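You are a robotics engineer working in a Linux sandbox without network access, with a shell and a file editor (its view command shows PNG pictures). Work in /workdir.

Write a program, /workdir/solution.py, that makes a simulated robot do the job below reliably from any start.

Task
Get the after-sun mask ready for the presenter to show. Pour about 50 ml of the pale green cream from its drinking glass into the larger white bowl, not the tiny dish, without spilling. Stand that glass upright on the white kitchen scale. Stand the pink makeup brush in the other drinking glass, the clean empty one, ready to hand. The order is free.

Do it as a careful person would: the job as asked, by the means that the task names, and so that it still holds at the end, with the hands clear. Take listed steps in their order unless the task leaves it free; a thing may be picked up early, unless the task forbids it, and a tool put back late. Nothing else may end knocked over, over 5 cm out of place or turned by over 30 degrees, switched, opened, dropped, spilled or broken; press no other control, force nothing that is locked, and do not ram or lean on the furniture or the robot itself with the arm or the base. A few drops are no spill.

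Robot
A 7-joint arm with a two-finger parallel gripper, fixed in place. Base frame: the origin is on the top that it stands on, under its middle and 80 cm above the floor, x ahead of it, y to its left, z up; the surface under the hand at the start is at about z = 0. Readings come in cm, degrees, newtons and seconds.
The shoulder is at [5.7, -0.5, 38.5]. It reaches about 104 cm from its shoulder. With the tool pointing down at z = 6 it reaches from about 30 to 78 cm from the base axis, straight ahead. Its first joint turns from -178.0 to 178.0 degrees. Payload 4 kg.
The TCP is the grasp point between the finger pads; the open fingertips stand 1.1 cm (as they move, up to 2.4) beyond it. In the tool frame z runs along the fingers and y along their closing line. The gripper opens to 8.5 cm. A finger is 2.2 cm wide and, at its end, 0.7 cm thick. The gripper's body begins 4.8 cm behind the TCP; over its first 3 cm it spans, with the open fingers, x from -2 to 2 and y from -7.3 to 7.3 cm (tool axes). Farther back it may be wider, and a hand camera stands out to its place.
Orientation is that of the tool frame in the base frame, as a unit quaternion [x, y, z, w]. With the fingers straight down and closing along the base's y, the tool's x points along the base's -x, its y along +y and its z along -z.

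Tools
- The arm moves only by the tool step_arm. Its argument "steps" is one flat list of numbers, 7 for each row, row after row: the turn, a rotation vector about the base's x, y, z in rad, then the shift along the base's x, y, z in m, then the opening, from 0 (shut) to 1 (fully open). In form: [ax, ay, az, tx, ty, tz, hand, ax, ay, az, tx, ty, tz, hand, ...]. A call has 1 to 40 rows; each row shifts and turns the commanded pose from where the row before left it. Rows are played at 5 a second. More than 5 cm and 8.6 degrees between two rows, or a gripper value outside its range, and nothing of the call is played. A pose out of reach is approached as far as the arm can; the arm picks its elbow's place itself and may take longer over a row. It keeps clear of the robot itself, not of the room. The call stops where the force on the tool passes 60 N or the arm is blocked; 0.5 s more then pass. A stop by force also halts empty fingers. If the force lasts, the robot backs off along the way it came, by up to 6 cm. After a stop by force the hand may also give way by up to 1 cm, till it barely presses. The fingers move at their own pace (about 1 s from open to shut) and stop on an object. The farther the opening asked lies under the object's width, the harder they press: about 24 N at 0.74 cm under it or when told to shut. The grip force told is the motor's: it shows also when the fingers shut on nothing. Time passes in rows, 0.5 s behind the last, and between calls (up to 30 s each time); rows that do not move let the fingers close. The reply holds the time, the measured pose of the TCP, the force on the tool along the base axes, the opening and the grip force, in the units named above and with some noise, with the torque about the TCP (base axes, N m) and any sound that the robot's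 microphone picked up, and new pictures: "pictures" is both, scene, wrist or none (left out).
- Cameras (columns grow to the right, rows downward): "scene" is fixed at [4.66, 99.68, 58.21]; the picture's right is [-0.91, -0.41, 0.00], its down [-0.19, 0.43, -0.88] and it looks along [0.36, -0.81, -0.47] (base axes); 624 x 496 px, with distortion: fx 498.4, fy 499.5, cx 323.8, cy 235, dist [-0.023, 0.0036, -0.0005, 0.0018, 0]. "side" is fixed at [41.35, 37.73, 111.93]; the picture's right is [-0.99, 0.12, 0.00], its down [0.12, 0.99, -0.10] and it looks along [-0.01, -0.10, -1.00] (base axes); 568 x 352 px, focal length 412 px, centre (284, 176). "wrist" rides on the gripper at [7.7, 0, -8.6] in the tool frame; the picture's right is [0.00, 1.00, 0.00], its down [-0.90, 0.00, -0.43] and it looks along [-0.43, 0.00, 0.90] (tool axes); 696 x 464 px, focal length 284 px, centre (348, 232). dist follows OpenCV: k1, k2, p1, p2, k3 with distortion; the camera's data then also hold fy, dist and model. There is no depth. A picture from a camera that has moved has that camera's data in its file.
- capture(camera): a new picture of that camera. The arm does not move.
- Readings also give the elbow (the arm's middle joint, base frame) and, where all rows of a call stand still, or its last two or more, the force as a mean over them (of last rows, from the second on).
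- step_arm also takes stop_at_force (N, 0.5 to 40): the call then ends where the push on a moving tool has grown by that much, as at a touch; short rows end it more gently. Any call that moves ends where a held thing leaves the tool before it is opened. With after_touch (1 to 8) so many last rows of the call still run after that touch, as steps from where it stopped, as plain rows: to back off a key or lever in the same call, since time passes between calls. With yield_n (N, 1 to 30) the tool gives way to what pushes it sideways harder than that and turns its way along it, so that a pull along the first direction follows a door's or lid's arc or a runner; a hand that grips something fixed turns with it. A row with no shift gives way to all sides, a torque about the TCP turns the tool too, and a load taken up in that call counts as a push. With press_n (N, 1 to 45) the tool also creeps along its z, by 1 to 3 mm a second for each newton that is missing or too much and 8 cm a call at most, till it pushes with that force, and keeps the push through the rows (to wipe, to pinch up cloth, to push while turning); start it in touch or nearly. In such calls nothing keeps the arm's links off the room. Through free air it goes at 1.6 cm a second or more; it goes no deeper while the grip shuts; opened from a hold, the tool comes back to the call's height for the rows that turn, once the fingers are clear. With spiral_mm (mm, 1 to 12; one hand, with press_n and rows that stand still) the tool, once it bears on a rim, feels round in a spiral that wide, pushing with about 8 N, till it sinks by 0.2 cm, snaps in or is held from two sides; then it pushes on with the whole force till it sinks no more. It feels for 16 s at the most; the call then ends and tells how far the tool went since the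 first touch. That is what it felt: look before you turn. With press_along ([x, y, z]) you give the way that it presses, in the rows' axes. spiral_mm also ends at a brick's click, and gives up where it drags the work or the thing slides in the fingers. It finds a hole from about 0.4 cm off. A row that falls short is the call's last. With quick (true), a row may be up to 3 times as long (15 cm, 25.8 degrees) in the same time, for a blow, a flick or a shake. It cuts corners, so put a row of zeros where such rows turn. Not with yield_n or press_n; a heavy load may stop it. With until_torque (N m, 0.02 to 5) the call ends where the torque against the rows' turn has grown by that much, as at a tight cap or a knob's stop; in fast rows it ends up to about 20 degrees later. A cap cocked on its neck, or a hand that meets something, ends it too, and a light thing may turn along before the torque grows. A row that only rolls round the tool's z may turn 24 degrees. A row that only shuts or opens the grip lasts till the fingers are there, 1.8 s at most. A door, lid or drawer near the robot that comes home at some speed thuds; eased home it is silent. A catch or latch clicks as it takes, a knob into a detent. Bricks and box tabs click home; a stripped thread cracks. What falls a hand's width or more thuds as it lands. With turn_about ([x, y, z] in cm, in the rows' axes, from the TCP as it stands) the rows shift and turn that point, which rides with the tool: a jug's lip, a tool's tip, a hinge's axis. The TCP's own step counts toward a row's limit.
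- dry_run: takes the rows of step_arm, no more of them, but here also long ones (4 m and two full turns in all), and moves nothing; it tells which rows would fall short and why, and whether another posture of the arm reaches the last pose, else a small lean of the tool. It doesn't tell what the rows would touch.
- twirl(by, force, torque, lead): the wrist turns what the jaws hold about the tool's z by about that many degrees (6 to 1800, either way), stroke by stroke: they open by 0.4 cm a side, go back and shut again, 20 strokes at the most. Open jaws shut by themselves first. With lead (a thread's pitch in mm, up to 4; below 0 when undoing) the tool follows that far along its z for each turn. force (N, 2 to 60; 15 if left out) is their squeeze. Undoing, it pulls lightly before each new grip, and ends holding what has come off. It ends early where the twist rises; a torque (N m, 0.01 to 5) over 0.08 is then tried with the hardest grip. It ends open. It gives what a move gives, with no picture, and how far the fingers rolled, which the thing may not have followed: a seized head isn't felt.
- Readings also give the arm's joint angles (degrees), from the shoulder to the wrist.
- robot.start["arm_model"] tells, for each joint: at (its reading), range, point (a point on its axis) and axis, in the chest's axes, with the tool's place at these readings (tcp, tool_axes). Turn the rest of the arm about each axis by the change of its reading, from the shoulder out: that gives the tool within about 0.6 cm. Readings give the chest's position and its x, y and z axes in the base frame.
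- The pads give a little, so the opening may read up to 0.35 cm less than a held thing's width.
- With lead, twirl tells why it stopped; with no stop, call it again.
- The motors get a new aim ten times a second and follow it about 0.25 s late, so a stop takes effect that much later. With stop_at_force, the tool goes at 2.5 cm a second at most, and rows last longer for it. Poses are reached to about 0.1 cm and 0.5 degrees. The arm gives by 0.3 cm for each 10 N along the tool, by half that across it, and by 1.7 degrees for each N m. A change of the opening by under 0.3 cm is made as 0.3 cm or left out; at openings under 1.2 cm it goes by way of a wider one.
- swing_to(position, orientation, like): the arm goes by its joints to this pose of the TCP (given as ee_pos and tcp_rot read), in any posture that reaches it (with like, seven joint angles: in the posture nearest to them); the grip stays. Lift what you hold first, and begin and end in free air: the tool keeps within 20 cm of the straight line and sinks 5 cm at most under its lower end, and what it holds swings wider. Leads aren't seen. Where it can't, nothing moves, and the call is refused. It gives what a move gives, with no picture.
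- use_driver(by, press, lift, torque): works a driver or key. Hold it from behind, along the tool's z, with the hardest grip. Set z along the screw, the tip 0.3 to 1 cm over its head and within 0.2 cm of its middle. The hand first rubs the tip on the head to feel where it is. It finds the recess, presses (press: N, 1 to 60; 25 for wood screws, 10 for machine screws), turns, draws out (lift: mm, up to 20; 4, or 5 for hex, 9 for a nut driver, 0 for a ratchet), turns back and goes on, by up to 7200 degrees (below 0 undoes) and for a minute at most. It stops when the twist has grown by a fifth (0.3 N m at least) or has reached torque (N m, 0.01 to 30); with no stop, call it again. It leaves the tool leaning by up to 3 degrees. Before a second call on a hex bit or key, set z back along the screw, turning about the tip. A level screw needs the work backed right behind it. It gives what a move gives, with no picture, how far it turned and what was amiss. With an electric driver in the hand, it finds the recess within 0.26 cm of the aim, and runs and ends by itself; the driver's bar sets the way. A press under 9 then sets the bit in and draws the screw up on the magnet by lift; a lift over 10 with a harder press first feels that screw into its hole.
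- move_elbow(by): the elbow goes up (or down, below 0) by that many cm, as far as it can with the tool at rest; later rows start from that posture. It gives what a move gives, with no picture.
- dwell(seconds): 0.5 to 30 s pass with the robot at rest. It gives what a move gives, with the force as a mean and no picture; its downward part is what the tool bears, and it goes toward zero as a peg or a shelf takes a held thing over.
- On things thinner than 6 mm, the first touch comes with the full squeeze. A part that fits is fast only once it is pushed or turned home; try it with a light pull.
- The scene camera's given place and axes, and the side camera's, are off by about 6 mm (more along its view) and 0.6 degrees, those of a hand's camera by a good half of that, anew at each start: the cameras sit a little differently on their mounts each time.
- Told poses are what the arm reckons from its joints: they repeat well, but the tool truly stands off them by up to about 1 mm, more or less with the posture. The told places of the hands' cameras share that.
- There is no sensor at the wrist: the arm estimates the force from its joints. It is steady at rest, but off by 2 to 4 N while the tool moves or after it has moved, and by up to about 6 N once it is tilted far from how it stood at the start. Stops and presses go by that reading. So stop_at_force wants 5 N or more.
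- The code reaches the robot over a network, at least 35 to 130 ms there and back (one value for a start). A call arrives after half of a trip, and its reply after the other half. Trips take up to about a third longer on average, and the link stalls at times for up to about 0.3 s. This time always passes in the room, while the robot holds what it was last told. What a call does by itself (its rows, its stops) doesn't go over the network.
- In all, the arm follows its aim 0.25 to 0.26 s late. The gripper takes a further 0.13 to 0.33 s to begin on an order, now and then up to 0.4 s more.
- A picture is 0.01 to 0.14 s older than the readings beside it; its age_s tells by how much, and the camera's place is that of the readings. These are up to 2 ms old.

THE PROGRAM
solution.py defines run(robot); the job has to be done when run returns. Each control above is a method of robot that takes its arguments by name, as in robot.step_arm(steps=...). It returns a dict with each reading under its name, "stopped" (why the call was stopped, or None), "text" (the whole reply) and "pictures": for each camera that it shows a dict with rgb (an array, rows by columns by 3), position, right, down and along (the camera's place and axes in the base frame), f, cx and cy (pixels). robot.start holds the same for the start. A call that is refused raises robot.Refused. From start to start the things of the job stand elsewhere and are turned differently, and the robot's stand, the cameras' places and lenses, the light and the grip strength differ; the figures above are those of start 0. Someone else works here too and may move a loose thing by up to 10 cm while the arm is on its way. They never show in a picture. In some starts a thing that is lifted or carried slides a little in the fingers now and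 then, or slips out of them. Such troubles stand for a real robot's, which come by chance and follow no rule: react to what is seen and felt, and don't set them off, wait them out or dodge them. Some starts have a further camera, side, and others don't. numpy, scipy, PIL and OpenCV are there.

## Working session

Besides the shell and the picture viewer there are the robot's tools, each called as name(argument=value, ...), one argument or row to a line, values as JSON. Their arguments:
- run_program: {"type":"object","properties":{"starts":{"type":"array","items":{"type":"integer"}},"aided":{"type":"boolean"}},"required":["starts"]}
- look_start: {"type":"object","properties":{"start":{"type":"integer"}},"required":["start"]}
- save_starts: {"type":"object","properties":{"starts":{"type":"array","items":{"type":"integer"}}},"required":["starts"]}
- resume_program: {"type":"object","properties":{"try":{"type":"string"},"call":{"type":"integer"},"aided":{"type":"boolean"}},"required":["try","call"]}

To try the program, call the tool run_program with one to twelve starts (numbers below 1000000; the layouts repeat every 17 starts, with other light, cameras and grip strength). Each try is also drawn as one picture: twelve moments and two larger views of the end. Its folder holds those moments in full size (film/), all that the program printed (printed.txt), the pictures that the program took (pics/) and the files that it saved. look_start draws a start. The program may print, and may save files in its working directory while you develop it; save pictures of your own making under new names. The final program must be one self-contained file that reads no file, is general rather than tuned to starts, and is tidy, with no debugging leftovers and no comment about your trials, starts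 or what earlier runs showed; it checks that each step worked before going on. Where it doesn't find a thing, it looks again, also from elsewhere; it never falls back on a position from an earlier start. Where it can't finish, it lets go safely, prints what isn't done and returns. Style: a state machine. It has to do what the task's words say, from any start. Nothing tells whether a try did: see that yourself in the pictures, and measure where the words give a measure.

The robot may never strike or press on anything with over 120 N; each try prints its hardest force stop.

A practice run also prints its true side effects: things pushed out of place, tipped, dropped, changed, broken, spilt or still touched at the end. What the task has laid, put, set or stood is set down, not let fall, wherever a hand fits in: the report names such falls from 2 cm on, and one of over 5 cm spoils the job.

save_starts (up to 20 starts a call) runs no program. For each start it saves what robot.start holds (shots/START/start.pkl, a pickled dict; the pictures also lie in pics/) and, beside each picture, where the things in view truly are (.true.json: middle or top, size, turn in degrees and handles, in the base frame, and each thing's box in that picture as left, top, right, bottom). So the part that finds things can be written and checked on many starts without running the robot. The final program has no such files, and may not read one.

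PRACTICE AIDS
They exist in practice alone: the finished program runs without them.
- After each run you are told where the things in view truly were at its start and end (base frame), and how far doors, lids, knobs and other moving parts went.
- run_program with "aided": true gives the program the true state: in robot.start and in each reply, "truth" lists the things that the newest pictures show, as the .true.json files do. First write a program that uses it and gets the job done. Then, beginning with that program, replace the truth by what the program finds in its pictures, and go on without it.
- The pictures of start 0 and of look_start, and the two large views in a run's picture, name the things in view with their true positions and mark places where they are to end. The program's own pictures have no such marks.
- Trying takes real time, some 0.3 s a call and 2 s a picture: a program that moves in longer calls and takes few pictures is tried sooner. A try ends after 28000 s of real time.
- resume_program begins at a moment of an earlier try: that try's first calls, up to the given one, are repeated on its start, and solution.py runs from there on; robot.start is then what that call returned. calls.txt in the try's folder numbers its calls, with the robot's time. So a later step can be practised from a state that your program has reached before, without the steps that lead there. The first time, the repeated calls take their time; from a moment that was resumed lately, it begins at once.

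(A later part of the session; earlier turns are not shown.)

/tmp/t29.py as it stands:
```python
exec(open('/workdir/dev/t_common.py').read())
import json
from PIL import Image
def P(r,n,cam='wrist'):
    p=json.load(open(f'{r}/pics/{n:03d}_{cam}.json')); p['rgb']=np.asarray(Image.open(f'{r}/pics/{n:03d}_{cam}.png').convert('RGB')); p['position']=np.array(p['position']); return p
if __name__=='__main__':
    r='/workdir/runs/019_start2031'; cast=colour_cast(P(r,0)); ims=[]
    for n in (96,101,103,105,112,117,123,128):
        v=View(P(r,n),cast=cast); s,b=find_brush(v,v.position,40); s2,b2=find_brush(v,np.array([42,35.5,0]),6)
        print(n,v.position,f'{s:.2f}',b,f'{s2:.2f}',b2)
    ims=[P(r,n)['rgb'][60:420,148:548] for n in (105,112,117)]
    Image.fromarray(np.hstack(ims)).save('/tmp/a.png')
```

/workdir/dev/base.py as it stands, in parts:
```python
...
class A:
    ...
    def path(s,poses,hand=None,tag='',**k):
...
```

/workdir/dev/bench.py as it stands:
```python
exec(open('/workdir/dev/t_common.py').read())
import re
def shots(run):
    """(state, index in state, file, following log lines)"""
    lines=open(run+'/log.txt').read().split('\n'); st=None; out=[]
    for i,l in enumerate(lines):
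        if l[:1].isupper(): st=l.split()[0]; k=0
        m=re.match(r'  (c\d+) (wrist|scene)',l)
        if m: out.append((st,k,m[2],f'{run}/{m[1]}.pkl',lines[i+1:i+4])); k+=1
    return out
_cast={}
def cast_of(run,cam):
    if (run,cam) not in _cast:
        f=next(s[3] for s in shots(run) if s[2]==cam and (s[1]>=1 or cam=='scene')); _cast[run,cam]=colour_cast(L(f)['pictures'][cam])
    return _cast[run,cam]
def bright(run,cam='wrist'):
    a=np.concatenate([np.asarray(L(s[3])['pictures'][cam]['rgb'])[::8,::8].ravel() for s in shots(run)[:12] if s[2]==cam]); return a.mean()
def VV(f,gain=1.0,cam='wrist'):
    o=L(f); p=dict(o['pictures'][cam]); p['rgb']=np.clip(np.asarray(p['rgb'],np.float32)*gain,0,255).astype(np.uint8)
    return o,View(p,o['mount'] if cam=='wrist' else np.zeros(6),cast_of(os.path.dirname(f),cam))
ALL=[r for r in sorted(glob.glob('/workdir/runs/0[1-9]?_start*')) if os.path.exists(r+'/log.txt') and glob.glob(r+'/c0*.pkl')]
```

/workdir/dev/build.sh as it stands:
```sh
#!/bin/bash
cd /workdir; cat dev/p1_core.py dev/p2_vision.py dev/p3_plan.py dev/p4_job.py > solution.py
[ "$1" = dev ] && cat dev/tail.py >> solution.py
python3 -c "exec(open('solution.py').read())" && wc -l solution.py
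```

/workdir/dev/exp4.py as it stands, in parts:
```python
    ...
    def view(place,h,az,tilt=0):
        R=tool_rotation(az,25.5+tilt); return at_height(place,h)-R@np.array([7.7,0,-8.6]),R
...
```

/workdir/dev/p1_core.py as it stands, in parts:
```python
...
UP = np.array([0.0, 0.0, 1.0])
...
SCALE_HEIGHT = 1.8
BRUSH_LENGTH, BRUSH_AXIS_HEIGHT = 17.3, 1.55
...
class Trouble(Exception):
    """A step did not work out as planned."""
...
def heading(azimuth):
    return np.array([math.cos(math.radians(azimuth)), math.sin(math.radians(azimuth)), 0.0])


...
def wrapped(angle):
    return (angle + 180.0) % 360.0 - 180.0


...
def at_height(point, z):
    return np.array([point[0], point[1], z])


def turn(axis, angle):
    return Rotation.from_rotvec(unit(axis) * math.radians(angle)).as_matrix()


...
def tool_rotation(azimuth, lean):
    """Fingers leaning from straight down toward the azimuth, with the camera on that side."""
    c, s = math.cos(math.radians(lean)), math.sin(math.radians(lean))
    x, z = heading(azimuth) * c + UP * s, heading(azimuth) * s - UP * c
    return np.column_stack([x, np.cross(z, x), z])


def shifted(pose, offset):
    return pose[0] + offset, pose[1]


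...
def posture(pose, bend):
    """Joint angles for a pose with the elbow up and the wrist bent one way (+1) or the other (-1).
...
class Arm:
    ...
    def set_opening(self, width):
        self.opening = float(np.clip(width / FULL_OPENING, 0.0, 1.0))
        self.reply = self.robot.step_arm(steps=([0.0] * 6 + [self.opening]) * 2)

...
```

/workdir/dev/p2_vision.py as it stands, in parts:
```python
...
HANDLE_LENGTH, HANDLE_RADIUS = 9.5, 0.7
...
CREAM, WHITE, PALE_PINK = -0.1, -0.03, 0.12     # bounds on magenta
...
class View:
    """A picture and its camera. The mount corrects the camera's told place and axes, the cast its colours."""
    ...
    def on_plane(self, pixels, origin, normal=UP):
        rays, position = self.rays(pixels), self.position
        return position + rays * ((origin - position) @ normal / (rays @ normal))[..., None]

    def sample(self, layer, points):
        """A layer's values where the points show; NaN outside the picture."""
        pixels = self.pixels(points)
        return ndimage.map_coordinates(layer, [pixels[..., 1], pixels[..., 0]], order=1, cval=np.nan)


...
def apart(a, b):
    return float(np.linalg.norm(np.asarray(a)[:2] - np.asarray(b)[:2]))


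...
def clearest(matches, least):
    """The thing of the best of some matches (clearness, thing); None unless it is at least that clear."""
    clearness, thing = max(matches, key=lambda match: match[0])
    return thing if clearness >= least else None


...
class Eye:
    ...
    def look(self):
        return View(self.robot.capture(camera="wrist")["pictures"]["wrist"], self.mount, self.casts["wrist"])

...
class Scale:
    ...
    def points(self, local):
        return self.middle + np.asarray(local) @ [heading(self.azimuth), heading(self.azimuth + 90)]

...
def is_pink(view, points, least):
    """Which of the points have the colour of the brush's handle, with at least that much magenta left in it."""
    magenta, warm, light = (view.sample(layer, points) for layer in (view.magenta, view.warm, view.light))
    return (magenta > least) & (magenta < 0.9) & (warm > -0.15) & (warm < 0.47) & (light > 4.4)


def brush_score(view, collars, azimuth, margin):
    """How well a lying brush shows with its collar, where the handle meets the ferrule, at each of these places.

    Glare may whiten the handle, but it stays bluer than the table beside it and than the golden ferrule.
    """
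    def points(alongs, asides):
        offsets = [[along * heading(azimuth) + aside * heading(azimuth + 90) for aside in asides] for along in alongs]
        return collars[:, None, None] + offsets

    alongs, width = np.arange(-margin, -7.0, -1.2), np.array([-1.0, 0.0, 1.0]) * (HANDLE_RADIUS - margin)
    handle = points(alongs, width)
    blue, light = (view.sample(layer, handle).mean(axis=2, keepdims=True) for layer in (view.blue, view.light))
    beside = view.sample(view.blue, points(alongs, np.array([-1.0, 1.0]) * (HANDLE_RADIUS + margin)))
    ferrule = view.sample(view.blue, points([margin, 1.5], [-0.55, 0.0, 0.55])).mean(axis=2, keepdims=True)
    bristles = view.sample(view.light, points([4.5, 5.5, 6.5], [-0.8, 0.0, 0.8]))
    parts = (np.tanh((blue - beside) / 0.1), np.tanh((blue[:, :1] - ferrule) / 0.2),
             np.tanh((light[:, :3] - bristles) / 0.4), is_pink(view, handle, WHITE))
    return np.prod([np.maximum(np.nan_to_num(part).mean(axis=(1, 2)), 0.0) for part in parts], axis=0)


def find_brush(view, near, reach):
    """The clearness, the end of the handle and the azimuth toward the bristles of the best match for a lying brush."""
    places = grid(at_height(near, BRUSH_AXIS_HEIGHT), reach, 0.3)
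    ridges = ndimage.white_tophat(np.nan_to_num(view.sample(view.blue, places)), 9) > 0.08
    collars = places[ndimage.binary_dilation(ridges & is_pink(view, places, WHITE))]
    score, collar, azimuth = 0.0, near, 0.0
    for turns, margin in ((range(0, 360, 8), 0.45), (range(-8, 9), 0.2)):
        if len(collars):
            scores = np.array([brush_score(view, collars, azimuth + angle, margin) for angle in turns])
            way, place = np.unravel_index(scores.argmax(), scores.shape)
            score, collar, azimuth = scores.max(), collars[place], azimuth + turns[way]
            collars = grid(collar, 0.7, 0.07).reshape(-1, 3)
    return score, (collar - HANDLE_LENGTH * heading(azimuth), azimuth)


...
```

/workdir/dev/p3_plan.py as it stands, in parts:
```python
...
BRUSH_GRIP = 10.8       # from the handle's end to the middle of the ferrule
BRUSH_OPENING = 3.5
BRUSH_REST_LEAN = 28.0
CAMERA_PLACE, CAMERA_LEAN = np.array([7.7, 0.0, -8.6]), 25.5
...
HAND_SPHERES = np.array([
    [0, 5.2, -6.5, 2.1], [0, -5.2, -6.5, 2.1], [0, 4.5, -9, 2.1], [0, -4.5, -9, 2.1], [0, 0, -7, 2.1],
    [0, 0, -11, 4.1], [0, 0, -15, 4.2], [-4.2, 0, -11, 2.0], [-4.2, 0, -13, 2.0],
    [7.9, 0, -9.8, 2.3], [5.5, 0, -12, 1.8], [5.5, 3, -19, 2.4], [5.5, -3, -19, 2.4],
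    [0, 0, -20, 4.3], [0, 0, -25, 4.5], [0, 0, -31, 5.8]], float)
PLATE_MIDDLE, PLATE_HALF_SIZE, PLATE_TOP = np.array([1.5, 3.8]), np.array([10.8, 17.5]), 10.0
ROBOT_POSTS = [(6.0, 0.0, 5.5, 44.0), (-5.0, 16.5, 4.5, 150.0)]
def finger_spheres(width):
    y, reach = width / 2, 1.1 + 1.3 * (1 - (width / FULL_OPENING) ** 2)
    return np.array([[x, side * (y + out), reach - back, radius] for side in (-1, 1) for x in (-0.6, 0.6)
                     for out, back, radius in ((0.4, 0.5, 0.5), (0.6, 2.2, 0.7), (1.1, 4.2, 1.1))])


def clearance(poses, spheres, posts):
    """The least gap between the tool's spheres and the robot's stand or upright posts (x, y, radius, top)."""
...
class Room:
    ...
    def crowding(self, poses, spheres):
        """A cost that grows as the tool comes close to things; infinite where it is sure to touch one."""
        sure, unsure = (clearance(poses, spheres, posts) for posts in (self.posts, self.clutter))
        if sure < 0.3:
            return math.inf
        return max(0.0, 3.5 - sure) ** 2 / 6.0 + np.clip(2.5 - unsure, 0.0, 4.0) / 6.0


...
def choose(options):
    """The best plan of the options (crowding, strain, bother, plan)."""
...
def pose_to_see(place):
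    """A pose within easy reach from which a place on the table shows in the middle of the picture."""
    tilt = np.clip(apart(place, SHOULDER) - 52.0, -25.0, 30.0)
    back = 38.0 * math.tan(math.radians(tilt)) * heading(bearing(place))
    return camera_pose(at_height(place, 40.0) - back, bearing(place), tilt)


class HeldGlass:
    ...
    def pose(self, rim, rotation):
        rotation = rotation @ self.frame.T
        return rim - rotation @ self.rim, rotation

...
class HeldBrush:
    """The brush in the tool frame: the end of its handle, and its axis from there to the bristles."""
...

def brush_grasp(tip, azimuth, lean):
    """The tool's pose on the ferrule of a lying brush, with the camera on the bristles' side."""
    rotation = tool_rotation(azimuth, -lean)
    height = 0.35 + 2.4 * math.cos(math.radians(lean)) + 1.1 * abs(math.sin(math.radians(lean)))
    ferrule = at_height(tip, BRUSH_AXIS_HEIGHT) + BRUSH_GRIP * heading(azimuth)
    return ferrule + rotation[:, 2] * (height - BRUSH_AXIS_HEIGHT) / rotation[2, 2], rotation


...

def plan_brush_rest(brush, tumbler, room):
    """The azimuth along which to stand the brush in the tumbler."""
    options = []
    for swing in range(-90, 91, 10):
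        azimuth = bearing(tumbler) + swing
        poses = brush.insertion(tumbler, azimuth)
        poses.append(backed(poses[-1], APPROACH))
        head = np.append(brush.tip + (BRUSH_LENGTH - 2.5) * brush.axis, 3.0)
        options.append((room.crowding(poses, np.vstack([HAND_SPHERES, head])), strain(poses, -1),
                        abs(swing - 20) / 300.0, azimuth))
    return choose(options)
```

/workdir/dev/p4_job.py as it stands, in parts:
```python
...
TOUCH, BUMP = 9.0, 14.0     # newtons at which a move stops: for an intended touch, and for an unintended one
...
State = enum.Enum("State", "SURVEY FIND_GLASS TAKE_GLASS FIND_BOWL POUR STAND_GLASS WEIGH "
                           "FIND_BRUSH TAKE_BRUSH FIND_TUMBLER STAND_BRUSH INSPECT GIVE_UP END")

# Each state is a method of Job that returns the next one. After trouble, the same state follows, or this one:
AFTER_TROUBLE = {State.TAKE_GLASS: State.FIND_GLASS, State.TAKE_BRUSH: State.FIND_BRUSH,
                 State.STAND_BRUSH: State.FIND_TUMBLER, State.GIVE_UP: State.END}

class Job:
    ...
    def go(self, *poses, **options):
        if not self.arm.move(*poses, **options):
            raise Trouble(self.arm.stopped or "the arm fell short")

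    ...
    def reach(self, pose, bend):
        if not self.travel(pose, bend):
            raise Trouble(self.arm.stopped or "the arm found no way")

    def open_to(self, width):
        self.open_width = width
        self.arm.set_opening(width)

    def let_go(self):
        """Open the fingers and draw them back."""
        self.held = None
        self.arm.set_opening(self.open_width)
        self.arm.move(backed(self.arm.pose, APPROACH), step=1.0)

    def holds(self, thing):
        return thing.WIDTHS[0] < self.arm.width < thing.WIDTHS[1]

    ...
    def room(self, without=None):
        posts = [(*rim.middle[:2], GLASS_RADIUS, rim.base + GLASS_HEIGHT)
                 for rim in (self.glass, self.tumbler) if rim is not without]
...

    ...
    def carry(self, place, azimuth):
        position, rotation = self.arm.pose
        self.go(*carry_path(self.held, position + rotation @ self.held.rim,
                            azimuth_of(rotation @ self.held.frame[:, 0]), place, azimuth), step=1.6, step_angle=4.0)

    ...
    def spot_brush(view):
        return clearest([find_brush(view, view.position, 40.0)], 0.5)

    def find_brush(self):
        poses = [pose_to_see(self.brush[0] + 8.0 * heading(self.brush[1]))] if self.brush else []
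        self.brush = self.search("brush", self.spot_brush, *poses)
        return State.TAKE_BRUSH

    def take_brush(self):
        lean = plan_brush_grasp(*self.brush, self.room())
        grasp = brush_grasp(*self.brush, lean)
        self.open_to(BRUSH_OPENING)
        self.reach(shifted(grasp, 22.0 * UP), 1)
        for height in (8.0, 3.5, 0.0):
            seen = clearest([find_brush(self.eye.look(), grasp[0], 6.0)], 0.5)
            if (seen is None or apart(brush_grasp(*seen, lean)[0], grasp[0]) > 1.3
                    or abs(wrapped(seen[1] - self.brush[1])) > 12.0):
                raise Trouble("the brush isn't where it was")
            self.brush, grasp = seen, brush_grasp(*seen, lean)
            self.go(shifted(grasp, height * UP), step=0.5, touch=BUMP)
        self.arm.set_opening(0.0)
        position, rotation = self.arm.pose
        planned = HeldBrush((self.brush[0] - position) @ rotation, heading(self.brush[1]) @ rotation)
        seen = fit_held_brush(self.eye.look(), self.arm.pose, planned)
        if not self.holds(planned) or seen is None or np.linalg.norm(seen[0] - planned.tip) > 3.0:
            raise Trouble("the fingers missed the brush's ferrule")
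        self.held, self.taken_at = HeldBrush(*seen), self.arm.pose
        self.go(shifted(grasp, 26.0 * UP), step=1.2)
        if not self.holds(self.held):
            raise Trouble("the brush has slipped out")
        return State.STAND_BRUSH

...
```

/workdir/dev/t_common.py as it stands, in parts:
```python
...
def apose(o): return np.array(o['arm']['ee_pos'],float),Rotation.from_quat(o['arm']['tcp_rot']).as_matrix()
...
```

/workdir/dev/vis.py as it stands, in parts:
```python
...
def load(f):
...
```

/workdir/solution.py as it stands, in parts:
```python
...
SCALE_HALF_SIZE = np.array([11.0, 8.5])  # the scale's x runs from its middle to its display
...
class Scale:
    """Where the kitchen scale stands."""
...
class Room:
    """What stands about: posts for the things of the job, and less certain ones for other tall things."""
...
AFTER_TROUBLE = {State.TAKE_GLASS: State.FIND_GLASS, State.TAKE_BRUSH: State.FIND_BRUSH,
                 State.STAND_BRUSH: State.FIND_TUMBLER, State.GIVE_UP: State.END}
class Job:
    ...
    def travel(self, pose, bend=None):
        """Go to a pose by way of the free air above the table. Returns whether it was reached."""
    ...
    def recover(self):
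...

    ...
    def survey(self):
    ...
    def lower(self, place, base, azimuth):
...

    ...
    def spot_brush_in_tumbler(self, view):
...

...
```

View /tmp/a.png

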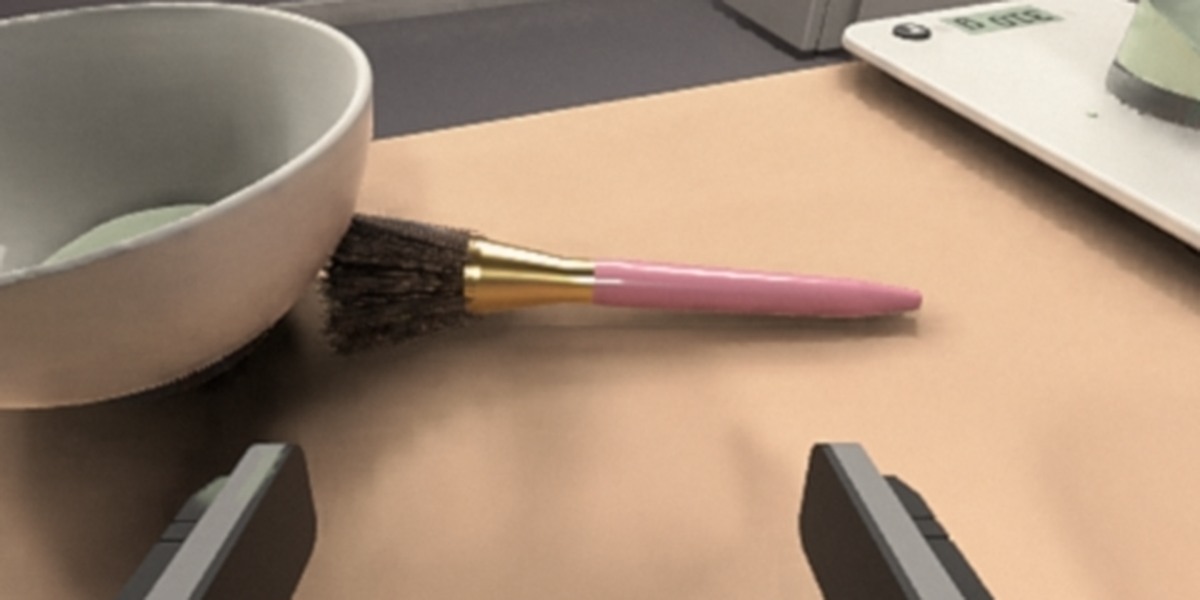

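```bash
cd /workdir && cat > /tmp/t32.py <<'E'
exec(open('/tmp/t29.py').read().split("if __name__")[0])
r='/workdir/runs/020_start2031'; v=View(P(r,130))
print(v.position)
c=np.array([43.7,36.2,0]); a=heading(-158)
for name,px in (('tip',(922,299)),('collar',(595,283)),('ferrule end',(468,275)),('tuft end',(330,283))):
    p=np.array([120+px[0]/2.5,100+px[1]/2.5]); q=v.on_plane(p,c,heading(-68)); print(name,(q-c)@a,q[2])
E
python3 /tmp/t32.py
```

```text
[48.82 21.08 13.95]
tip -7.995384607625842 1.1653778182657355
collar 1.2118365893385568 1.410235433818718
ferrule end 4.849815599601471 1.571847526533256
tuft end 8.976870026846031 1.1344500956724488
```

```bash
cd /workdir && mkdir -p dev/v1 && cp dev/p[1-4]_*.py dev/v1/ && python3 - <<'E'
import re
def sub(f,a,b):
    t=open(f).read(); assert t.count(a)==1,(f,a,t.count(a)); open(f,'w').write(t.replace(a,b))
p2,p3,p4='dev/p2_vision.py','dev/p3_plan.py','dev/p4_job.py'
sub(p2,'''    Glare may whiten the handle, but it stays bluer than the table beside it and than the golden ferrule.
''','''    Glare may whiten the handle, but it stays bluer than the table beside it and than the golden ferrule.
    The dark bristles may be hidden by the white bowl, or lie outside the picture.
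''')
sub(p2,'''    bristles = view.sample(view.light, points([4.5, 5.5, 6.5], [-0.8, 0.0, 0.8]))
    parts = (np.tanh((blue - beside) / 0.1), np.tanh((blue[:, :1] - ferrule) / 0.2),
             np.tanh((light[:, :3] - bristles) / 0.4), is_pink(view, handle, WHITE))
''','''    head = points([4.5, 5.5, 6.5], [-0.8, 0.0, 0.8])
    bristles = np.tanh((light[:, :3] - view.sample(view.light, head)) / 0.4)
    bristles = np.where(view.sample(view.warm, head) > 0.18, bristles, np.fmax(bristles, 0.75))
    parts = (np.tanh((blue - beside) / 0.1), np.tanh((blue[:, :1] - ferrule) / 0.2), bristles,
             is_pink(view, handle, WHITE))
''')
sub(p3,'''BRUSH_OPENING = 3.5
''','''HANDLE_GRIPS = 7.5, 5.0
BRUSH_OPENING = 3.5
BRUSH_SHIFT = 4.5       # how far a cramped brush is slid at a time
''')
sub(p3,'''PLATE_MIDDLE, PLATE_HALF''','''# The same for the brush, with x from the end of its handle to its bristles.
BRUSH_SPHERES = np.array([[0.5, 0, 0, 0.5], [3, 0, 0, 0.7], [6, 0, 0, 0.7], [9, 0, 0, 0.7], [12, 0, 0, 1.2],
                          [15.5, 0, 0, 2.0]])
PLATE_MIDDLE, PLATE_HALF''')
t=open(p3).read(); a=t.index('def brush_grasp('); b=t.index('def plan_brush_rest(')
t=t[:a]+'''def brush_grasp(tip, azimuth, grip, lean):
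    """The tool's pose on a lying brush, that far from the handle's end and with the camera on the bristles' side."""
    rotation = tool_rotation(azimuth, -lean)
    height = 0.35 + 2.4 * math.cos(math.radians(lean)) + 1.1 * abs(math.sin(math.radians(lean)))
    place = at_height(tip, BRUSH_AXIS_HEIGHT) + grip * heading(azimuth)
    return place + rotation[:, 2] * (height - BRUSH_AXIS_HEIGHT) / rotation[2, 2], rotation


def brush_grasp_options(tip, azimuth, grips, room):
    """The options (crowding, strain, bother, (grip, lean)) for taking hold of a lying brush."""
    spheres, options = np.vstack([HAND_SPHERES, finger_spheres(BRUSH_OPENING)]), []
    for grip in grips:
        for lean in range(-20, 21, 5):
            grasp = brush_grasp(tip, azimuth, grip, lean)
            poses = [grasp, shifted(grasp, 4 * UP), shifted(grasp, 12 * UP)]
            slack = min(posture(pose, 1)[2] for pose in poses)
            options.append((room.crowding(poses, spheres), max(0.0, (7.0 - slack) / 6.0),
                            ((lean - 10) / 35.0) ** 2 + (BRUSH_GRIP - grip) / 20.0, (grip, lean)))
    return options


def brush_gap(tip, azimuth, posts):
    return clearance([(tip, turn(UP, azimuth))], BRUSH_SPHERES, posts)


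def is_cramped(tip, azimuth, room):
    """Whether a lying brush is too close to something to be taken by its ferrule and lifted straight up."""
    return (brush_gap(tip, azimuth, room.posts) < 0.5
            or all(crowding == math.inf for crowding, *_ in brush_grasp_options(tip, azimuth, [BRUSH_GRIP], room)))


def plan_brush_shift(tip, azimuth, room, scale):
    """The shift along the table that gives a cramped brush the most room."""
    posts = room.posts + [(*scale.points([x, 0.0])[:2], 10.0, SCALE_HEIGHT) for x in (-3.0, 3.0)]
    return max((BRUSH_SHIFT * heading(way) for way in range(0, 360, 15)),
               key=lambda shift: sum(brush_gap(tip + part * shift, azimuth, posts) for part in (0.3, 1.0)))


'''+t[b:]
open(p3,'w').write(t)
sub(p4,'"FIND_BRUSH TAKE_BRUSH FIND_TUMBLER','"FIND_BRUSH FREE_BRUSH TAKE_BRUSH FIND_TUMBLER')
sub(p4,'''AFTER_TROUBLE = {State.TAKE_GLASS: State.FIND_GLASS, State.TAKE_BRUSH: State.FIND_BRUSH,
                 State.STAND_BRUSH: State.FIND_TUMBLER, State.GIVE_UP: State.END}''','''AFTER_TROUBLE = {State.TAKE_GLASS: State.FIND_GLASS, State.FREE_BRUSH: State.FIND_BRUSH,
                 State.TAKE_BRUSH: State.FIND_BRUSH, State.STAND_BRUSH: State.FIND_TUMBLER, State.GIVE_UP: State.END}''')
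t=open(p4).read(); a=t.index('        return State.TAKE_BRUSH\n'); b=t.index('        position, rotation = self.arm.pose\n        planned = HeldBrush(')
t=t[:a]+'''        return State.FREE_BRUSH if is_cramped(*self.brush, self.room()) else State.TAKE_BRUSH

    def grip_brush(self, *grips):
        """Shut the fingers on the lying brush, at one of these distances from the handle's end. Gives their pose."""
        plan = choose(brush_grasp_options(*self.brush, grips, self.room()))
        grasp = brush_grasp(*self.brush, *plan)
        self.open_to(BRUSH_OPENING)
        self.reach(shifted(grasp, 22.0 * UP), 1)
        for height in (8.0, 3.5, 0.0):
            collar = self.brush[0] + HANDLE_LENGTH * heading(self.brush[1])
            seen = clearest([find_brush(self.eye.look(), collar, 5.0)], 0.5)
            if (seen is None or apart(brush_grasp(*seen, *plan)[0], grasp[0]) > 1.3
                    or abs(wrapped(seen[1] - self.brush[1])) > 12.0):
                raise Trouble("the brush isn't where it was")
            self.brush, grasp = seen, brush_grasp(*seen, *plan)
            self.go(shifted(grasp, height * UP), step=0.5, touch=BUMP)
        self.arm.set_opening(0.0)
        if not self.holds(HeldBrush):
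            raise Trouble("the fingers missed the brush")
        return grasp

    def free_brush(self):
        """Slide a cramped brush into the open."""
        grasp = self.grip_brush(BRUSH_GRIP, *HANDLE_GRIPS)
        shift = plan_brush_shift(*self.brush, self.room(), self.scale)
        self.go(shifted(grasp, shift), step=0.5, touch=BUMP)
        self.let_go()
        return State.FIND_BRUSH

    def take_brush(self):
        grasp = self.grip_brush(BRUSH_GRIP)
'''+t[b:]
t=t.replace('''        if not self.holds(planned) or seen is None or np.linalg.norm(seen[0] - planned.tip) > 3.0:
''','''        if seen is None or np.linalg.norm(seen[0] - planned.tip) > 3.0:
''')
open(p4,'w').write(t)
E
python3 /tmp/t29.py
cat > /tmp/t33.py <<'E'
exec(open('/workdir/dev/bench.py').read())
new=brush_score
ns={}
for f in ('p1_core','p2_vision'): exec(open(f'/workdir/dev/v1/{f}.py').read(),ns)
worst=[]
for r in ALL[int(sys.argv[1])::2]:
    S=shots(r); b=bright(r)
    sv=[s for s in S if s[0]=='SURVEY' and s[2]=='wrist']
    if not sv: continue
    best=max((ns['find_brush'](VV(s[3])[1],VV(s[3])[1].position,40) for s in sv),key=lambda m:m[0])
    tip,az=best[1]; collar=tip+9.5*heading(az); line=[]
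    for target in (b,172):
        fp=0; ok=[]
        for s in sv:
            v=VV(s[3],target/b)[1]
            globals()['brush_score']=new
            sc,(t2,a2)=find_brush(v,v.position,40)
            if sc>.5: ok.append(apart(t2,tip)<2.5 and abs(wrapped(a2-az))<12)
            globals()['brush_score']=lambda view,c,a,m: new(view,c,a,m)*((np.linalg.norm((c-collar)[:,:2],axis=1)>4)|(abs(wrapped(a-az))>40))
            sc,f=find_brush(v,v.position,40)
            if sc>fp: fp,w=sc,(os.path.basename(s[3]),f[0][:2].round(),f[1]%360,round(apart(f[0],collar),1))
        line.append(f'{sum(ok)}/{len(ok)} fp {fp:.2f}'+(f' {w}' if fp>.4 else ''))
    print(r[-12:],*line,sep=' | ',flush=True)
E
(timeout 550 python3 /tmp/t33.py 0 > /tmp/o0.txt & timeout 550 python3 /tmp/t33.py 1 > /tmp/o1.txt; wait); cat /tmp/o0.txt /tmp/o1.txt | cut -c1-170
```

```text
96 [44.9  38.49 40.42] 0.81 (array([45.6 , 49.96,  1.55]), 291.0) 0.63 (array([45.92, 50.09,  1.55]), 287.0)
101 [53.21 30.82 32.02] 0.85 (array([46.4 , 49.85,  1.55]), 290.0) 0.05 (array([30.09, 21.42,  1.55]), 51.0)
103 [52.74 30.84 18.02] 0.89 (array([46.47, 49.91,  1.55]), 288.0) 0.01 (array([44.89, 27.39,  1.55]), 156.0)
105 [52.42 30.84 13.6 ] 0.95 (array([51.92, 39.49,  1.55]), 202.0) 0.95 (array([51.94, 39.52,  1.55]), 202.0)
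112 [44.8  38.48 40.43] 0.78 (array([50.98, 40.43,  1.55]), 205.0) 0.78 (array([50.98, 40.41,  1.55]), 205.0)
117 [34.49 32.25 33.41] 0.75 (array([51.42, 39.69,  1.55]), 205.0) 0.75 (array([51.37, 39.8 ,  1.55]), 206.0)
123 [43.6  36.32 40.1 ] 0.74 (array([51.07, 40.46,  1.55]), 205.0) 0.74 (array([51.07, 40.48,  1.55]), 205.0)
128 [34.66 32.27 33.32] 0.75 (array([51.41, 39.69,  1.55]), 205.0) 0.75 (array([51.35, 39.8 ,  1.55]), 206.0)
s/011_start9 | 3/3 fp 0.43 ('c006.pkl', array([65.,  2.]), 253.0, 47.9) | 3/3 fp 0.43 ('c006.pkl', array([65.,  2.]), 253.0, 47.9)
/012_start11 | 3/3 fp 0.51 ('c006.pkl', array([49., 13.]), 205.0, 34.8) | 3/3 fp 0.50 ('c006.pkl', array([44., 13.]), 230.0, 34.2)
/012_start13 | 3/3 fp 0.48 ('c006.pkl', array([60.,  5.]), 272.0, 38.6) | 3/3 fp 0.50 ('c006.pkl', array([59.,  5.]), 276.0, 38.5)
/012_start15 | 3/3 fp 0.30 | 3/3 fp 0.46 ('c006.pkl', array([42.,  1.]), 289.0, 37.6)
/012_start18 | 3/3 fp 0.43 ('c006.pkl', array([45.,  6.]), 220.0, 32.9) | 3/3 fp 0.35
/012_start20 | 3/3 fp 0.30 | 3/3 fp 0.31
/012_start34 | 3/3 fp 0.39 | 3/3 fp 0.31
s/013_start1 | 3/3 fp 0.44 ('c004.pkl', array([59., -1.]), 142.0, 43.4) | 3/3 fp 0.43 ('c004.pkl', array([59., -1.]), 142.0, 43.5)
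s/013_start3 | 3/3 fp 0.47 ('c006.pkl', array([69.,  5.]), 237.0, 30.0) | 3/3 fp 0.51 ('c006.pkl', array([69.,  5.]), 237.0, 30.0)
s/013_start6 | 3/3 fp 0.61 ('c006.pkl', array([54.,  5.]), 291.0, 35.2) | 3/3 fp 0.59 ('c006.pkl', array([53.,  5.]), 297.0, 35.1)
015_start502 | 3/3 fp 0.42 ('c004.pkl', array([59., 13.]), 194.0, 35.1) | 3/3 fp 0.42 ('c004.pkl', array([59., 13.]), 194.0, 35.0)
015_start506 | 3/3 fp 0.43 ('c004.pkl', array([61.,  5.]), 155.0, 38.8) | 3/3 fp 0.45 ('c006.pkl', array([39., -1.]), 281.0, 41.9)
015_start510 | 3/3 fp 0.33 | 3/3 fp 0.44 ('c006.pkl', array([38., -7.]), 303.0, 49.1)
016_start100 | 3/3 fp 0.43 ('c006.pkl', array([65.,  4.]), 257.0, 31.5) | 3/3 fp 0.45 ('c006.pkl', array([65.,  3.]), 254.0, 32.5)
016_start102 | 3/3 fp 0.43 ('c006.pkl', array([39., -1.]), 279.0, 43.4) | 2/2 fp 0.47 ('c006.pkl', array([39., -1.]), 283.0, 44.1)
016_start104 | 3/3 fp 0.33 | 3/3 fp 0.33
016_start106 | 3/3 fp 0.38 | 3/3 fp 0.29
016_start108 | 3/3 fp 0.43 ('c004.pkl', array([58., -1.]), 143.0, 43.0) | 3/3 fp 0.42 ('c004.pkl', array([58., -1.]), 142.0, 43.0)
016_start110 | 3/3 fp 0.43 ('c006.pkl', array([64.,  3.]), 256.0, 40.8) | 3/3 fp 0.54 ('c006.pkl', array([41., -3.]), 305.0, 44.5)
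017_start105 | 3/3 fp 0.32 | 3/3 fp 0.33
017_start112 | 3/3 fp 0.38 | 3/3 fp 0.50 ('c006.pkl', array([62.,  1.]), 257.0, 44.2)
017_start114 | 3/3 fp 0.47 ('c004.pkl', array([59., -2.]), 142.0, 35.0) | 3/3 fp 0.48 ('c004.pkl', array([59., -2.]), 142.0, 35.0)
017_start116 | 3/3 fp 0.41 ('c006.pkl', array([60.,  5.]), 276.0, 29.7) | 3/3 fp 0.44 ('c006.pkl', array([62., -0.]), 246.0, 35.6)
017_start118 | 3/3 fp 0.41 ('c006.pkl', array([61., -0.]), 256.0, 27.7) | 3/3 fp 0.41 ('c006.pkl', array([61., -0.]), 256.0, 27.7)
017_start120 | 3/3 fp 0.43 ('c004.pkl', array([57.,  1.]), 152.0, 41.8) | 3/3 fp 0.41 ('c004.pkl', array([57.,  1.]), 149.0, 41.9)
/012_start10 | 3/3 fp 0.36 | 3/3 fp 0.38
/012_start12 | 3/3 fp 0.49 ('c006.pkl', array([51.,  5.]), 192.0, 27.3) | 3/3 fp 0.48 ('c006.pkl', array([51.,  5.]), 192.0, 27.3)
/012_start14 | 3/3 fp 0.41 ('c006.pkl', array([39., -2.]), 280.0, 38.3) | 3/3 fp 0.38
/012_start16 | 3/3 fp 0.26 | 3/3 fp 0.36
/012_start19 | 3/3 fp 0.34 | 3/3 fp 0.41 ('c006.pkl', array([65., -1.]), 235.0, 46.9)
/012_start21 | 3/3 fp 0.34 | 3/3 fp 0.27
s/013_start0 | 3/3 fp 0.29 | 3/3 fp 0.37
s/013_start2 | 3/3 fp 0.42 ('c006.pkl', array([65.,  3.]), 253.0, 42.8) | 2/2 fp 0.42 ('c006.pkl', array([65.,  3.]), 253.0, 42.7)
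s/013_start5 | 3/3 fp 0.53 ('c004.pkl', array([40.,  9.]), 265.0, 36.3) | 3/3 fp 0.55 ('c004.pkl', array([40.,  9.]), 265.0, 36.4)
s/015_start0 | 3/3 fp 0.51 ('c006.pkl', array([38., -6.]), 302.0, 49.0) | 3/3 fp 0.36
015_start504 | 3/3 fp 0.44 ('c006.pkl', array([45., 13.]), 224.0, 33.9) | 3/3 fp 0.46 ('c006.pkl', array([45., 13.]), 224.0, 34.0)
015_start507 | 3/3 fp 0.38 | 3/3 fp 0.40
015_start518 | 3/3 fp 0.37 | 3/3 fp 0.41 ('c006.pkl', array([63., -7.]), 209.0, 49.8)
016_start101 | 3/3 fp 0.48 ('c006.pkl', array([38., -6.]), 301.0, 36.0) | 3/3 fp 0.35
016_start103 | 3/3 fp 0.42 ('c006.pkl', array([58., -3.]), 250.0, 45.8) | 3/3 fp 0.35
016_start105 | 3/3 fp 0.32 | 3/3 fp 0.33
016_start107 | 3/3 fp 0.41 ('c004.pkl', array([59., -3.]), 212.0, 48.8) | 3/3 fp 0.44 ('c004.pkl', array([59., -4.]), 209.0, 49.1)
016_start109 | 3/3 fp 0.42 ('c006.pkl', array([60.,  4.]), 272.0, 36.7) | 3/3 fp 0.47 ('c006.pkl', array([59., -9.]), 81.0, 49.9)
016_start506 | 3/3 fp 0.43 ('c006.pkl', array([57.,  8.]), 294.0, 34.8) | 3/3 fp 0.40 ('c004.pkl', array([61.,  5.]), 152.0, 39.2)
017_start111 | 3/3 fp 0.38 | 3/3 fp 0.39
017_start113 | 3/3 fp 0.50 ('c006.pkl', array([44., 13.]), 229.0, 34.3) | 1/2 fp 0.54 ('c006.pkl', array([45., 13.]), 222.0, 34.9)
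017_start115 | 3/3 fp 0.37 | 3/3 fp 0.32
017_start117 | 3/3 fp 0.41 ('c006.pkl', array([65.,  3.]), 245.0, 31.7) | 3/3 fp 0.43 ('c006.pkl', array([65.,  3.]), 245.0, 31.7)
017_start119 | 3/3 fp 0.38 | 3/3 fp 0.43 ('c006.pkl', array([40.,  1.]), 266.0, 41.4)
017_start121 | 3/3 fp 0.36 | 2/2 fp 0.36
```

```bash
cd /workdir && python3 - <<'E'
def sub(f,a,b):
    t=open(f).read(); assert t.count(a)==1,(f,a,t.count(a)); open(f,'w').write(t.replace(a,b))
p2,p3,p4='dev/p2_vision.py','dev/p3_plan.py','dev/p4_job.py'
sub(p2,'def brush_score(view, collars, azimuth, margin):','def brush_score(view, collars, azimuth, margin, trust):')
sub(p2,'''    The dark bristles may be hidden by the white bowl, or lie outside the picture.
''','''    Bristles that would lie behind something white, or outside the picture, count as far as they are taken on trust.
''')
sub(p2,'np.fmax(bristles, 0.75))','np.fmax(bristles, trust))')
sub(p2,'def find_brush(view, near, reach):','def find_brush(view, near, reach, trust=0.0):')
sub(p2,'brush_score(view, collars, azimuth + angle, margin) for','brush_score(view, collars, azimuth + angle, margin, trust) for')
sub(p4,'find_brush(self.eye.look(), collar, 5.0)','find_brush(self.eye.look(), collar, 5.0, trust=0.8)')
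E
cat > /tmp/t33.py <<'E'
exec(open('/workdir/dev/bench.py').read())
new=brush_score
ns={}
for f in ('p1_core','p2_vision'): exec(open(f'/workdir/dev/v1/{f}.py').read(),ns)
FP=[];OK=[];D=[]
for r in ALL[int(sys.argv[1])::2]:
    S=shots(r); b=bright(r)
    sv=[s for s in S if s[0]=='SURVEY' and s[2]=='wrist']
    if not sv: continue
    best=max((ns['find_brush'](VV(s[3])[1],VV(s[3])[1].position,40) for s in sv),key=lambda m:m[0])
    tip,az=best[1]; collar=tip+9.5*heading(az)
    for target in (b,172):
        for s in sv:
            v=VV(s[3],target/b)[1]
            globals()['brush_score']=new
            sc,(t2,a2)=find_brush(v,v.position,40)
            if sc>.5: OK.append(apart(t2,tip)<2.5 and abs(wrapped(a2-az))<12)
            globals()['brush_score']=lambda view,c,a,m,t: new(view,c,a,m,t)*((np.linalg.norm((c-collar)[:,:2],axis=1)>4)|(abs(wrapped(a-az))>40))
            FP.append(find_brush(v,v.position,40)[0])
        globals()['brush_score']=new
        for st,k,cam,f,nx in S:
            if st=='TAKE_BRUSH' and k<3:
                o,v=VV(f,target/b); s1,b1=ns['find_brush'](v,apose(o)[0],9)
                if s1<.5: continue
                s2,b2=find_brush(v,b1[0]+9.5*heading(b1[1]),5,0.8)
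                D.append((apart(b1[0]+10.8*heading(b1[1]),b2[0]+10.8*heading(b2[1])),abs(wrapped(b1[1]-b2[1])),s2))
D=np.array(D); print('found',sum(OK),len(OK),'fp',np.sort(FP)[-5:],'confirm',len(D),'shift',np.sort(D[:,0])[-4:],'turn',np.sort(D[:,1])[-4:],'score',np.sort(D[:,2])[:4])
E
(timeout 570 python3 /tmp/t33.py 0 > /tmp/o0.txt 2>&1 & timeout 570 python3 /tmp/t33.py 1 > /tmp/o1.txt 2>&1; wait); cat /tmp/o0.txt /tmp/o1.txt | cut -c1-250
```

```text
(no output)
```

```bash
cd /workdir && sed -i 's/ALL\[int(sys.argv\[1\])::2\]/ALL[int(sys.argv[1])::4]/' /tmp/t33.py && (timeout 570 python3 /tmp/t33.py 0 > /tmp/o0.txt 2>&1 & timeout 570 python3 /tmp/t33.py 1 > /tmp/o1.txt 2>&1; wait); cat /tmp/o0.txt /tmp/o1.txt | cut -c1-250
```

```text
found 77 77 fp [0.47 0.48 0.5  0.5  0.51] confirm 84 shift [0.12 0.13 0.36 0.44] turn [2. 2. 4. 5.] score [0.66 0.71 0.75 0.76]
found 75 76 fp [0.5  0.5  0.53 0.54 0.55] confirm 126 shift [0.12 0.13 0.28 0.45] turn [2. 2. 4. 6.] score [0.69 0.72 0.73 0.77]
```

```bash
cd /workdir && python3 - <<'E'
def sub(f,a,b):
    t=open(f).read(); assert t.count(a)==1,(f,a,t.count(a)); open(f,'w').write(t.replace(a,b))
p2='dev/p2_vision.py'
sub(p2,'''    bristles = np.tanh((light[:, :3] - view.sample(view.light, head)) / 0.4)
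    bristles = np.where(view.sample(view.warm, head) > 0.18, bristles, np.fmax(bristles, trust))
''','''    dark = np.nan_to_num(np.tanh((light[:, :3] - view.sample(view.light, head)) / 0.4))
    bristles = np.where(view.sample(view.warm, head) > 0.18, dark, trust + (1.0 - trust) * dark)
''')
E
(timeout 570 python3 /tmp/t33.py 0 > /tmp/o0.txt 2>&1 & timeout 570 python3 /tmp/t33.py 1 > /tmp/o1.txt 2>&1; wait); cat /tmp/o0.txt /tmp/o1.txt | cut -c1-250
```

```text
found 77 77 fp [0.47 0.48 0.5  0.5  0.51] confirm 84 shift [0.12 0.13 0.36 0.44] turn [2. 2. 4. 5.] score [0.66 0.71 0.75 0.76]
found 75 76 fp [0.5  0.5  0.53 0.54 0.55] confirm 126 shift [0.12 0.13 0.28 0.45] turn [2. 2. 4. 6.] score [0.69 0.72 0.73 0.77]
```

```bash
cd /workdir && cat > /tmp/t34.py <<'E'
exec(open('/workdir/dev/bench.py').read())
T=collections.defaultdict(list)
for r in ALL[int(sys.argv[1])::2]:
    S=shots(r); b=bright(r)
    sv=[s for s in S if (s[0]=='SURVEY' and s[1]==0 or s[0]=='FIND_BRUSH') and s[2]=='wrist']
    for s in sv[:3]:
        v=VV(s[3])[1]; sc,(tip,az)=find_brush(v,v.position,40)
        T[s[0],'own'].append(sc)
        v=VV(s[3],172/b)[1]; T[s[0],'bright'].append(find_brush(v,tip+9.5*heading(az),4)[0])
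for k,v in T.items(): print(k,len(v),np.sort(v)[:7],np.median(v).round(2))
E
(timeout 570 python3 /tmp/t34.py 0 > /tmp/o0.txt 2>&1 & timeout 570 python3 /tmp/t34.py 1 > /tmp/o1.txt 2>&1; wait); cat /tmp/o0.txt /tmp/o1.txt | cut -c1-250
```

```text
('SURVEY', 'own') 25 [0.68 0.7  0.7  0.73 0.76 0.77 0.79] 0.85
('SURVEY', 'bright') 25 [0.65 0.66 0.7  0.7  0.71 0.71 0.74] 0.82
('FIND_BRUSH', 'own') 29 [0.41 0.78 0.79 0.83 0.84 0.85 0.86] 0.88
('FIND_BRUSH', 'bright') 29 [0.41 0.73 0.74 0.8  0.8  0.82 0.84] 0.86
('SURVEY', 'own') 25 [0.73 0.74 0.74 0.77 0.79 0.8  0.8 ] 0.85
('SURVEY', 'bright') 25 [0.61 0.73 0.74 0.76 0.77 0.78 0.8 ] 0.84
('FIND_BRUSH', 'own') 30 [0.75 0.79 0.8  0.81 0.82 0.86 0.86] 0.89
('FIND_BRUSH', 'bright') 30 [0.67 0.75 0.75 0.76 0.81 0.82 0.83] 0.88
```

```bash
cd /workdir && sed -i 's/return clearest(\[find_brush(view, view.position, 40.0)\], 0.5)/return clearest([find_brush(view, view.position, 40.0)], 0.6)/' dev/p4_job.py && dev/build.sh && cat > /tmp/t35.py <<'E'
exec(open('/workdir/solution.py').read())
old={}; exec(open('/workdir/dev/final_v1.py').read(),old)
import json,glob,sys,collections
rng=np.random.default_rng(int(sys.argv[1])); res=collections.Counter(); ex=[]
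for st in range(500+int(sys.argv[1]),517,2):
    K={}
    for f in glob.glob(f'/workdir/shots/{st}/pics/*.true.json'):
        t=json.load(open(f)); K.update({x['name']:x for x in (t if isinstance(t,list) else t['things'])})
    P={n:np.array(K[m].get('centre',K[m].get('top')),float) for n,m in dict(g='glass of mask cream',b='mixing bowl',s='kitchen scale pan',r='makeup brush',t='tumbler').items()}
    saz=K['kitchen scale']['yaw']-90 if 'kitchen scale' in K else 135
    sc=Scale(P['s']+1.8*heading(saz),saz)
    room=Room([(*P['s'][:2],3.95,11.0),(*P['t'][:2],3.95,9.2),(*P['b'][:2],7.5,6.8)],[])
    def gaps(tip,az):
        g=[]
        for a,r,rb in ((0,.3,4.3),(3,.7,4.6),(6,.7,4.6),(9,.7,4.6),(12,1.1,4.8),(14,1.5,5),(16.3,1.0,4.5)):
            p=tip+a*heading(az); loc=np.abs([(p-sc.middle)@heading(saz),(p-sc.middle)@heading(saz+90)])-SCALE_HALF_SIZE
            g.append([apart(p,P['b'])-rb-r,apart(p,P['t'])-3.5-r,np.linalg.norm(np.maximum(loc,0))-r])
        return np.min(g,axis=0)
    yaw=K['makeup brush']['yaw']
    for az in (yaw,yaw+180):
        tip=at_height(P['r']-8.65*heading(az),1.55)
        new=choose(brush_grasp_options(tip,az,[BRUSH_GRIP],room))[1]; o=old['plan_brush_grasp'](tip,az,old['Room'](room.posts,[]))
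        if is_cramped(tip,az,room) or new!=o: print('home',st,is_cramped(tip,az,room),new,o)
    n=0
    while n<60:
        p=P['r']+rng.uniform(4,10)*heading(rng.uniform(0,360)); az=rng.uniform(0,360); tip=at_height(p-8.65*heading(az),1.55)
        if gaps(tip,az).min()<0: continue
        n+=1; k=0; worst=0
        try:
            while is_cramped(tip,az,room) and k<4:
                choose(brush_grasp_options(tip,az,(BRUSH_GRIP,*HANDLE_GRIPS),room)); s=plan_brush_shift(tip,az,room,sc)
                worst=min(worst,*(gaps(tip+f*s,az).min() for f in (.25,.5,.75,1))); tip=tip+s; k+=1
            choose(brush_grasp_options(tip,az,[BRUSH_GRIP],room))
            res[f'ok{k}'+(' bump' if worst<-.5 else '')]+=1
        except Trouble:
            res[f'fail{k}']+=1; ex.append((st,p[:2].round().tolist(),round(az),gaps(tip,az).round(1).tolist()))
print(dict(res)); print(ex[:8])
E
(timeout 570 python3 /tmp/t35.py 0 > /tmp/o0.txt 2>&1 & timeout 570 python3 /tmp/t35.py 1 > /tmp/o1.txt 2>&1; wait); cat /tmp/o0.txt /tmp/o1.txt | cut -c1-600
```

```text
1384 solution.py
{'ok0': 462, 'ok1': 65, 'fail2': 2, 'ok3': 1, 'fail0': 9, 'ok2': 1}
[(500, [60.0, 37.0], 5, [19.5, 2.9, 2.5]), (500, [42.0, 33.0], 115, [0.8, 16.8, 11.6]), (500, [57.0, 34.0], 23, [15.8, 2.7, 3.2]), (500, [47.0, 30.0], 297, [3.3, 12.7, 11.5]), (516, [37.0, 31.0], 110, [4.5, 23.2, 11.2]), (516, [29.0, 34.0], 27, [0.4, 26.4, 10.8]), (516, [37.0, 32.0], 310, [4.2, 20.3, 14.0]), (516, [35.0, 31.0], 131, [1.4, 22.3, 15.3])]
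{'ok0': 426, 'ok1': 53, 'fail1': 1}
[(503, [55.0, 37.0], 18, [16.1, 3.8, 3.8])]
```

```bash
cd /workdir && sed -i 's/^HANDLE_GRIPS = 7.5, 5.0$/HANDLE_GRIPS = 7.5, 5.0, 2.5/' dev/p3_plan.py && dev/build.sh && (timeout 570 python3 /tmp/t35.py 0 > /tmp/o0.txt 2>&1 & timeout 570 python3 /tmp/t35.py 1 > /tmp/o1.txt 2>&1; wait); cat /tmp/o0.txt /tmp/o1.txt | cut -c1-500
cat > dev/stage.py <<'E'


# ---- dev: lay the brush in a cramped place with the robot, then run the brush part of the job
def run(robot):
    np.set_printoptions(precision=1, suppress=True)
    job = Job(robot); job.survey(); arm = job.arm
    rng = np.random.default_rng(int(abs(robot.start['ee_pos'][0] * 1000 + robot.start['joint angles'][0] * 10)))
    job.find_brush(); job.take_brush(); room = job.room()
    tip0, az0 = job.brush
    def gaps(tip, az):
        g = []
        for a, r, rb in ((0, .3, 4.6), (3, .7, 4.9), (6, .7, 4.9), (9, .7, 4.9), (12, 1.1, 5.2), (14, 1.5, 5.6), (16.3, 1.0, 5.2)):
            p = tip + a * heading(az); sc = job.scale
            loc = np.abs([(p - sc.middle) @ heading(sc.azimuth), (p - sc.middle) @ heading(sc.azimuth + 90)]) - SCALE_HALF_SIZE
            g.append([apart(p, job.bowl) - rb - r, apart(p, job.tumbler.middle) - 3.9 - r, apart(p, job.glass.middle) - 6 - r, np.linalg.norm(np.maximum(loc, 0)) - r - 1])
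        return np.min(g)
    for k in range(20000):
        az = az0 + rng.uniform(-100, 100); mid = tip0 + 8.65 * heading(az0) + rng.uniform(0, 14) * heading(rng.uniform(0, 360))
        tip = mid - 8.65 * heading(az)
        if gaps(tip, az) < 0.2 or brush_gap(tip, az, room.posts[2:]) > -0.8 or mid[1] - mid[0] > 12: continue
        opts = brush_grasp_options(tip, az, [BRUSH_GRIP], room)
        s = plan_brush_shift(tip, az, room, job.scale) * 1.2
        if gaps(tip + s, az) < 0.5 or brush_gap(tip + s, az, room.posts) < 0.8: continue
        lean = 0
        ps = [brush_grasp(tip + f * s, az, BRUSH_GRIP, 10) for f in (0, 1)]
        if clearance(ps, np.vstack([HAND_SPHERES, finger_spheres(BRUSH_OPENING)]), room.posts) > 0.3: break
    print('stage', k, tip, az, 'bowl', job.bowl)
    R0 = job.taken_at[1]; R = turn(UP, az - az0) @ R0
    off = turn(UP, az - az0) @ (job.taken_at[0] - tip0)
    job.reach((tip + s + off + 26 * UP, R), 1)
    job.go((tip + s + off + 0.2 * UP, R), step=1.0, touch=BUMP)
    job.go((tip + off + 0.1 * UP, R), step=0.5, touch=BUMP)
    job.let_go()
    state = State.FIND_BRUSH
    for k in range(14):
        print(state.name, arm.reply['time'], job.brush[0], job.brush[1] % 360)
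        try: state = getattr(job, state.name.lower())()
        except (Trouble, robot.Refused) as trouble:
            print('  ', trouble); job.recover(); state = AFTER_TROUBLE.get(state, state)
        if state is State.INSPECT: break
    job.travel(pose_to_see(job.tumbler.middle)); print('stands', job.spot_brush_in_tumbler(job.eye.look()))
E
cat dev/stage.py >> solution.py
```

```text
1384 solution.py
{'ok0': 462, 'ok1': 68, 'fail2': 2, 'ok3': 1, 'fail0': 5, 'ok2': 2}
[(500, [60.0, 37.0], 5, [19.5, 2.9, 2.5]), (500, [42.0, 33.0], 115, [0.8, 16.8, 11.6]), (500, [57.0, 34.0], 23, [15.8, 2.7, 3.2]), (516, [29.0, 34.0], 27, [0.4, 26.4, 10.8]), (516, [37.0, 32.0], 310, [4.2, 20.3, 14.0]), (516, [33.0, 31.0], 311, [0.5, 24.4, 17.7]), (516, [36.0, 29.0], 65, [1.8, 21.9, 9.0])]
{'ok0': 426, 'ok1': 53, 'fail1': 1}
[(503, [55.0, 37.0], 18, [16.1, 3.8, 3.8])]
```

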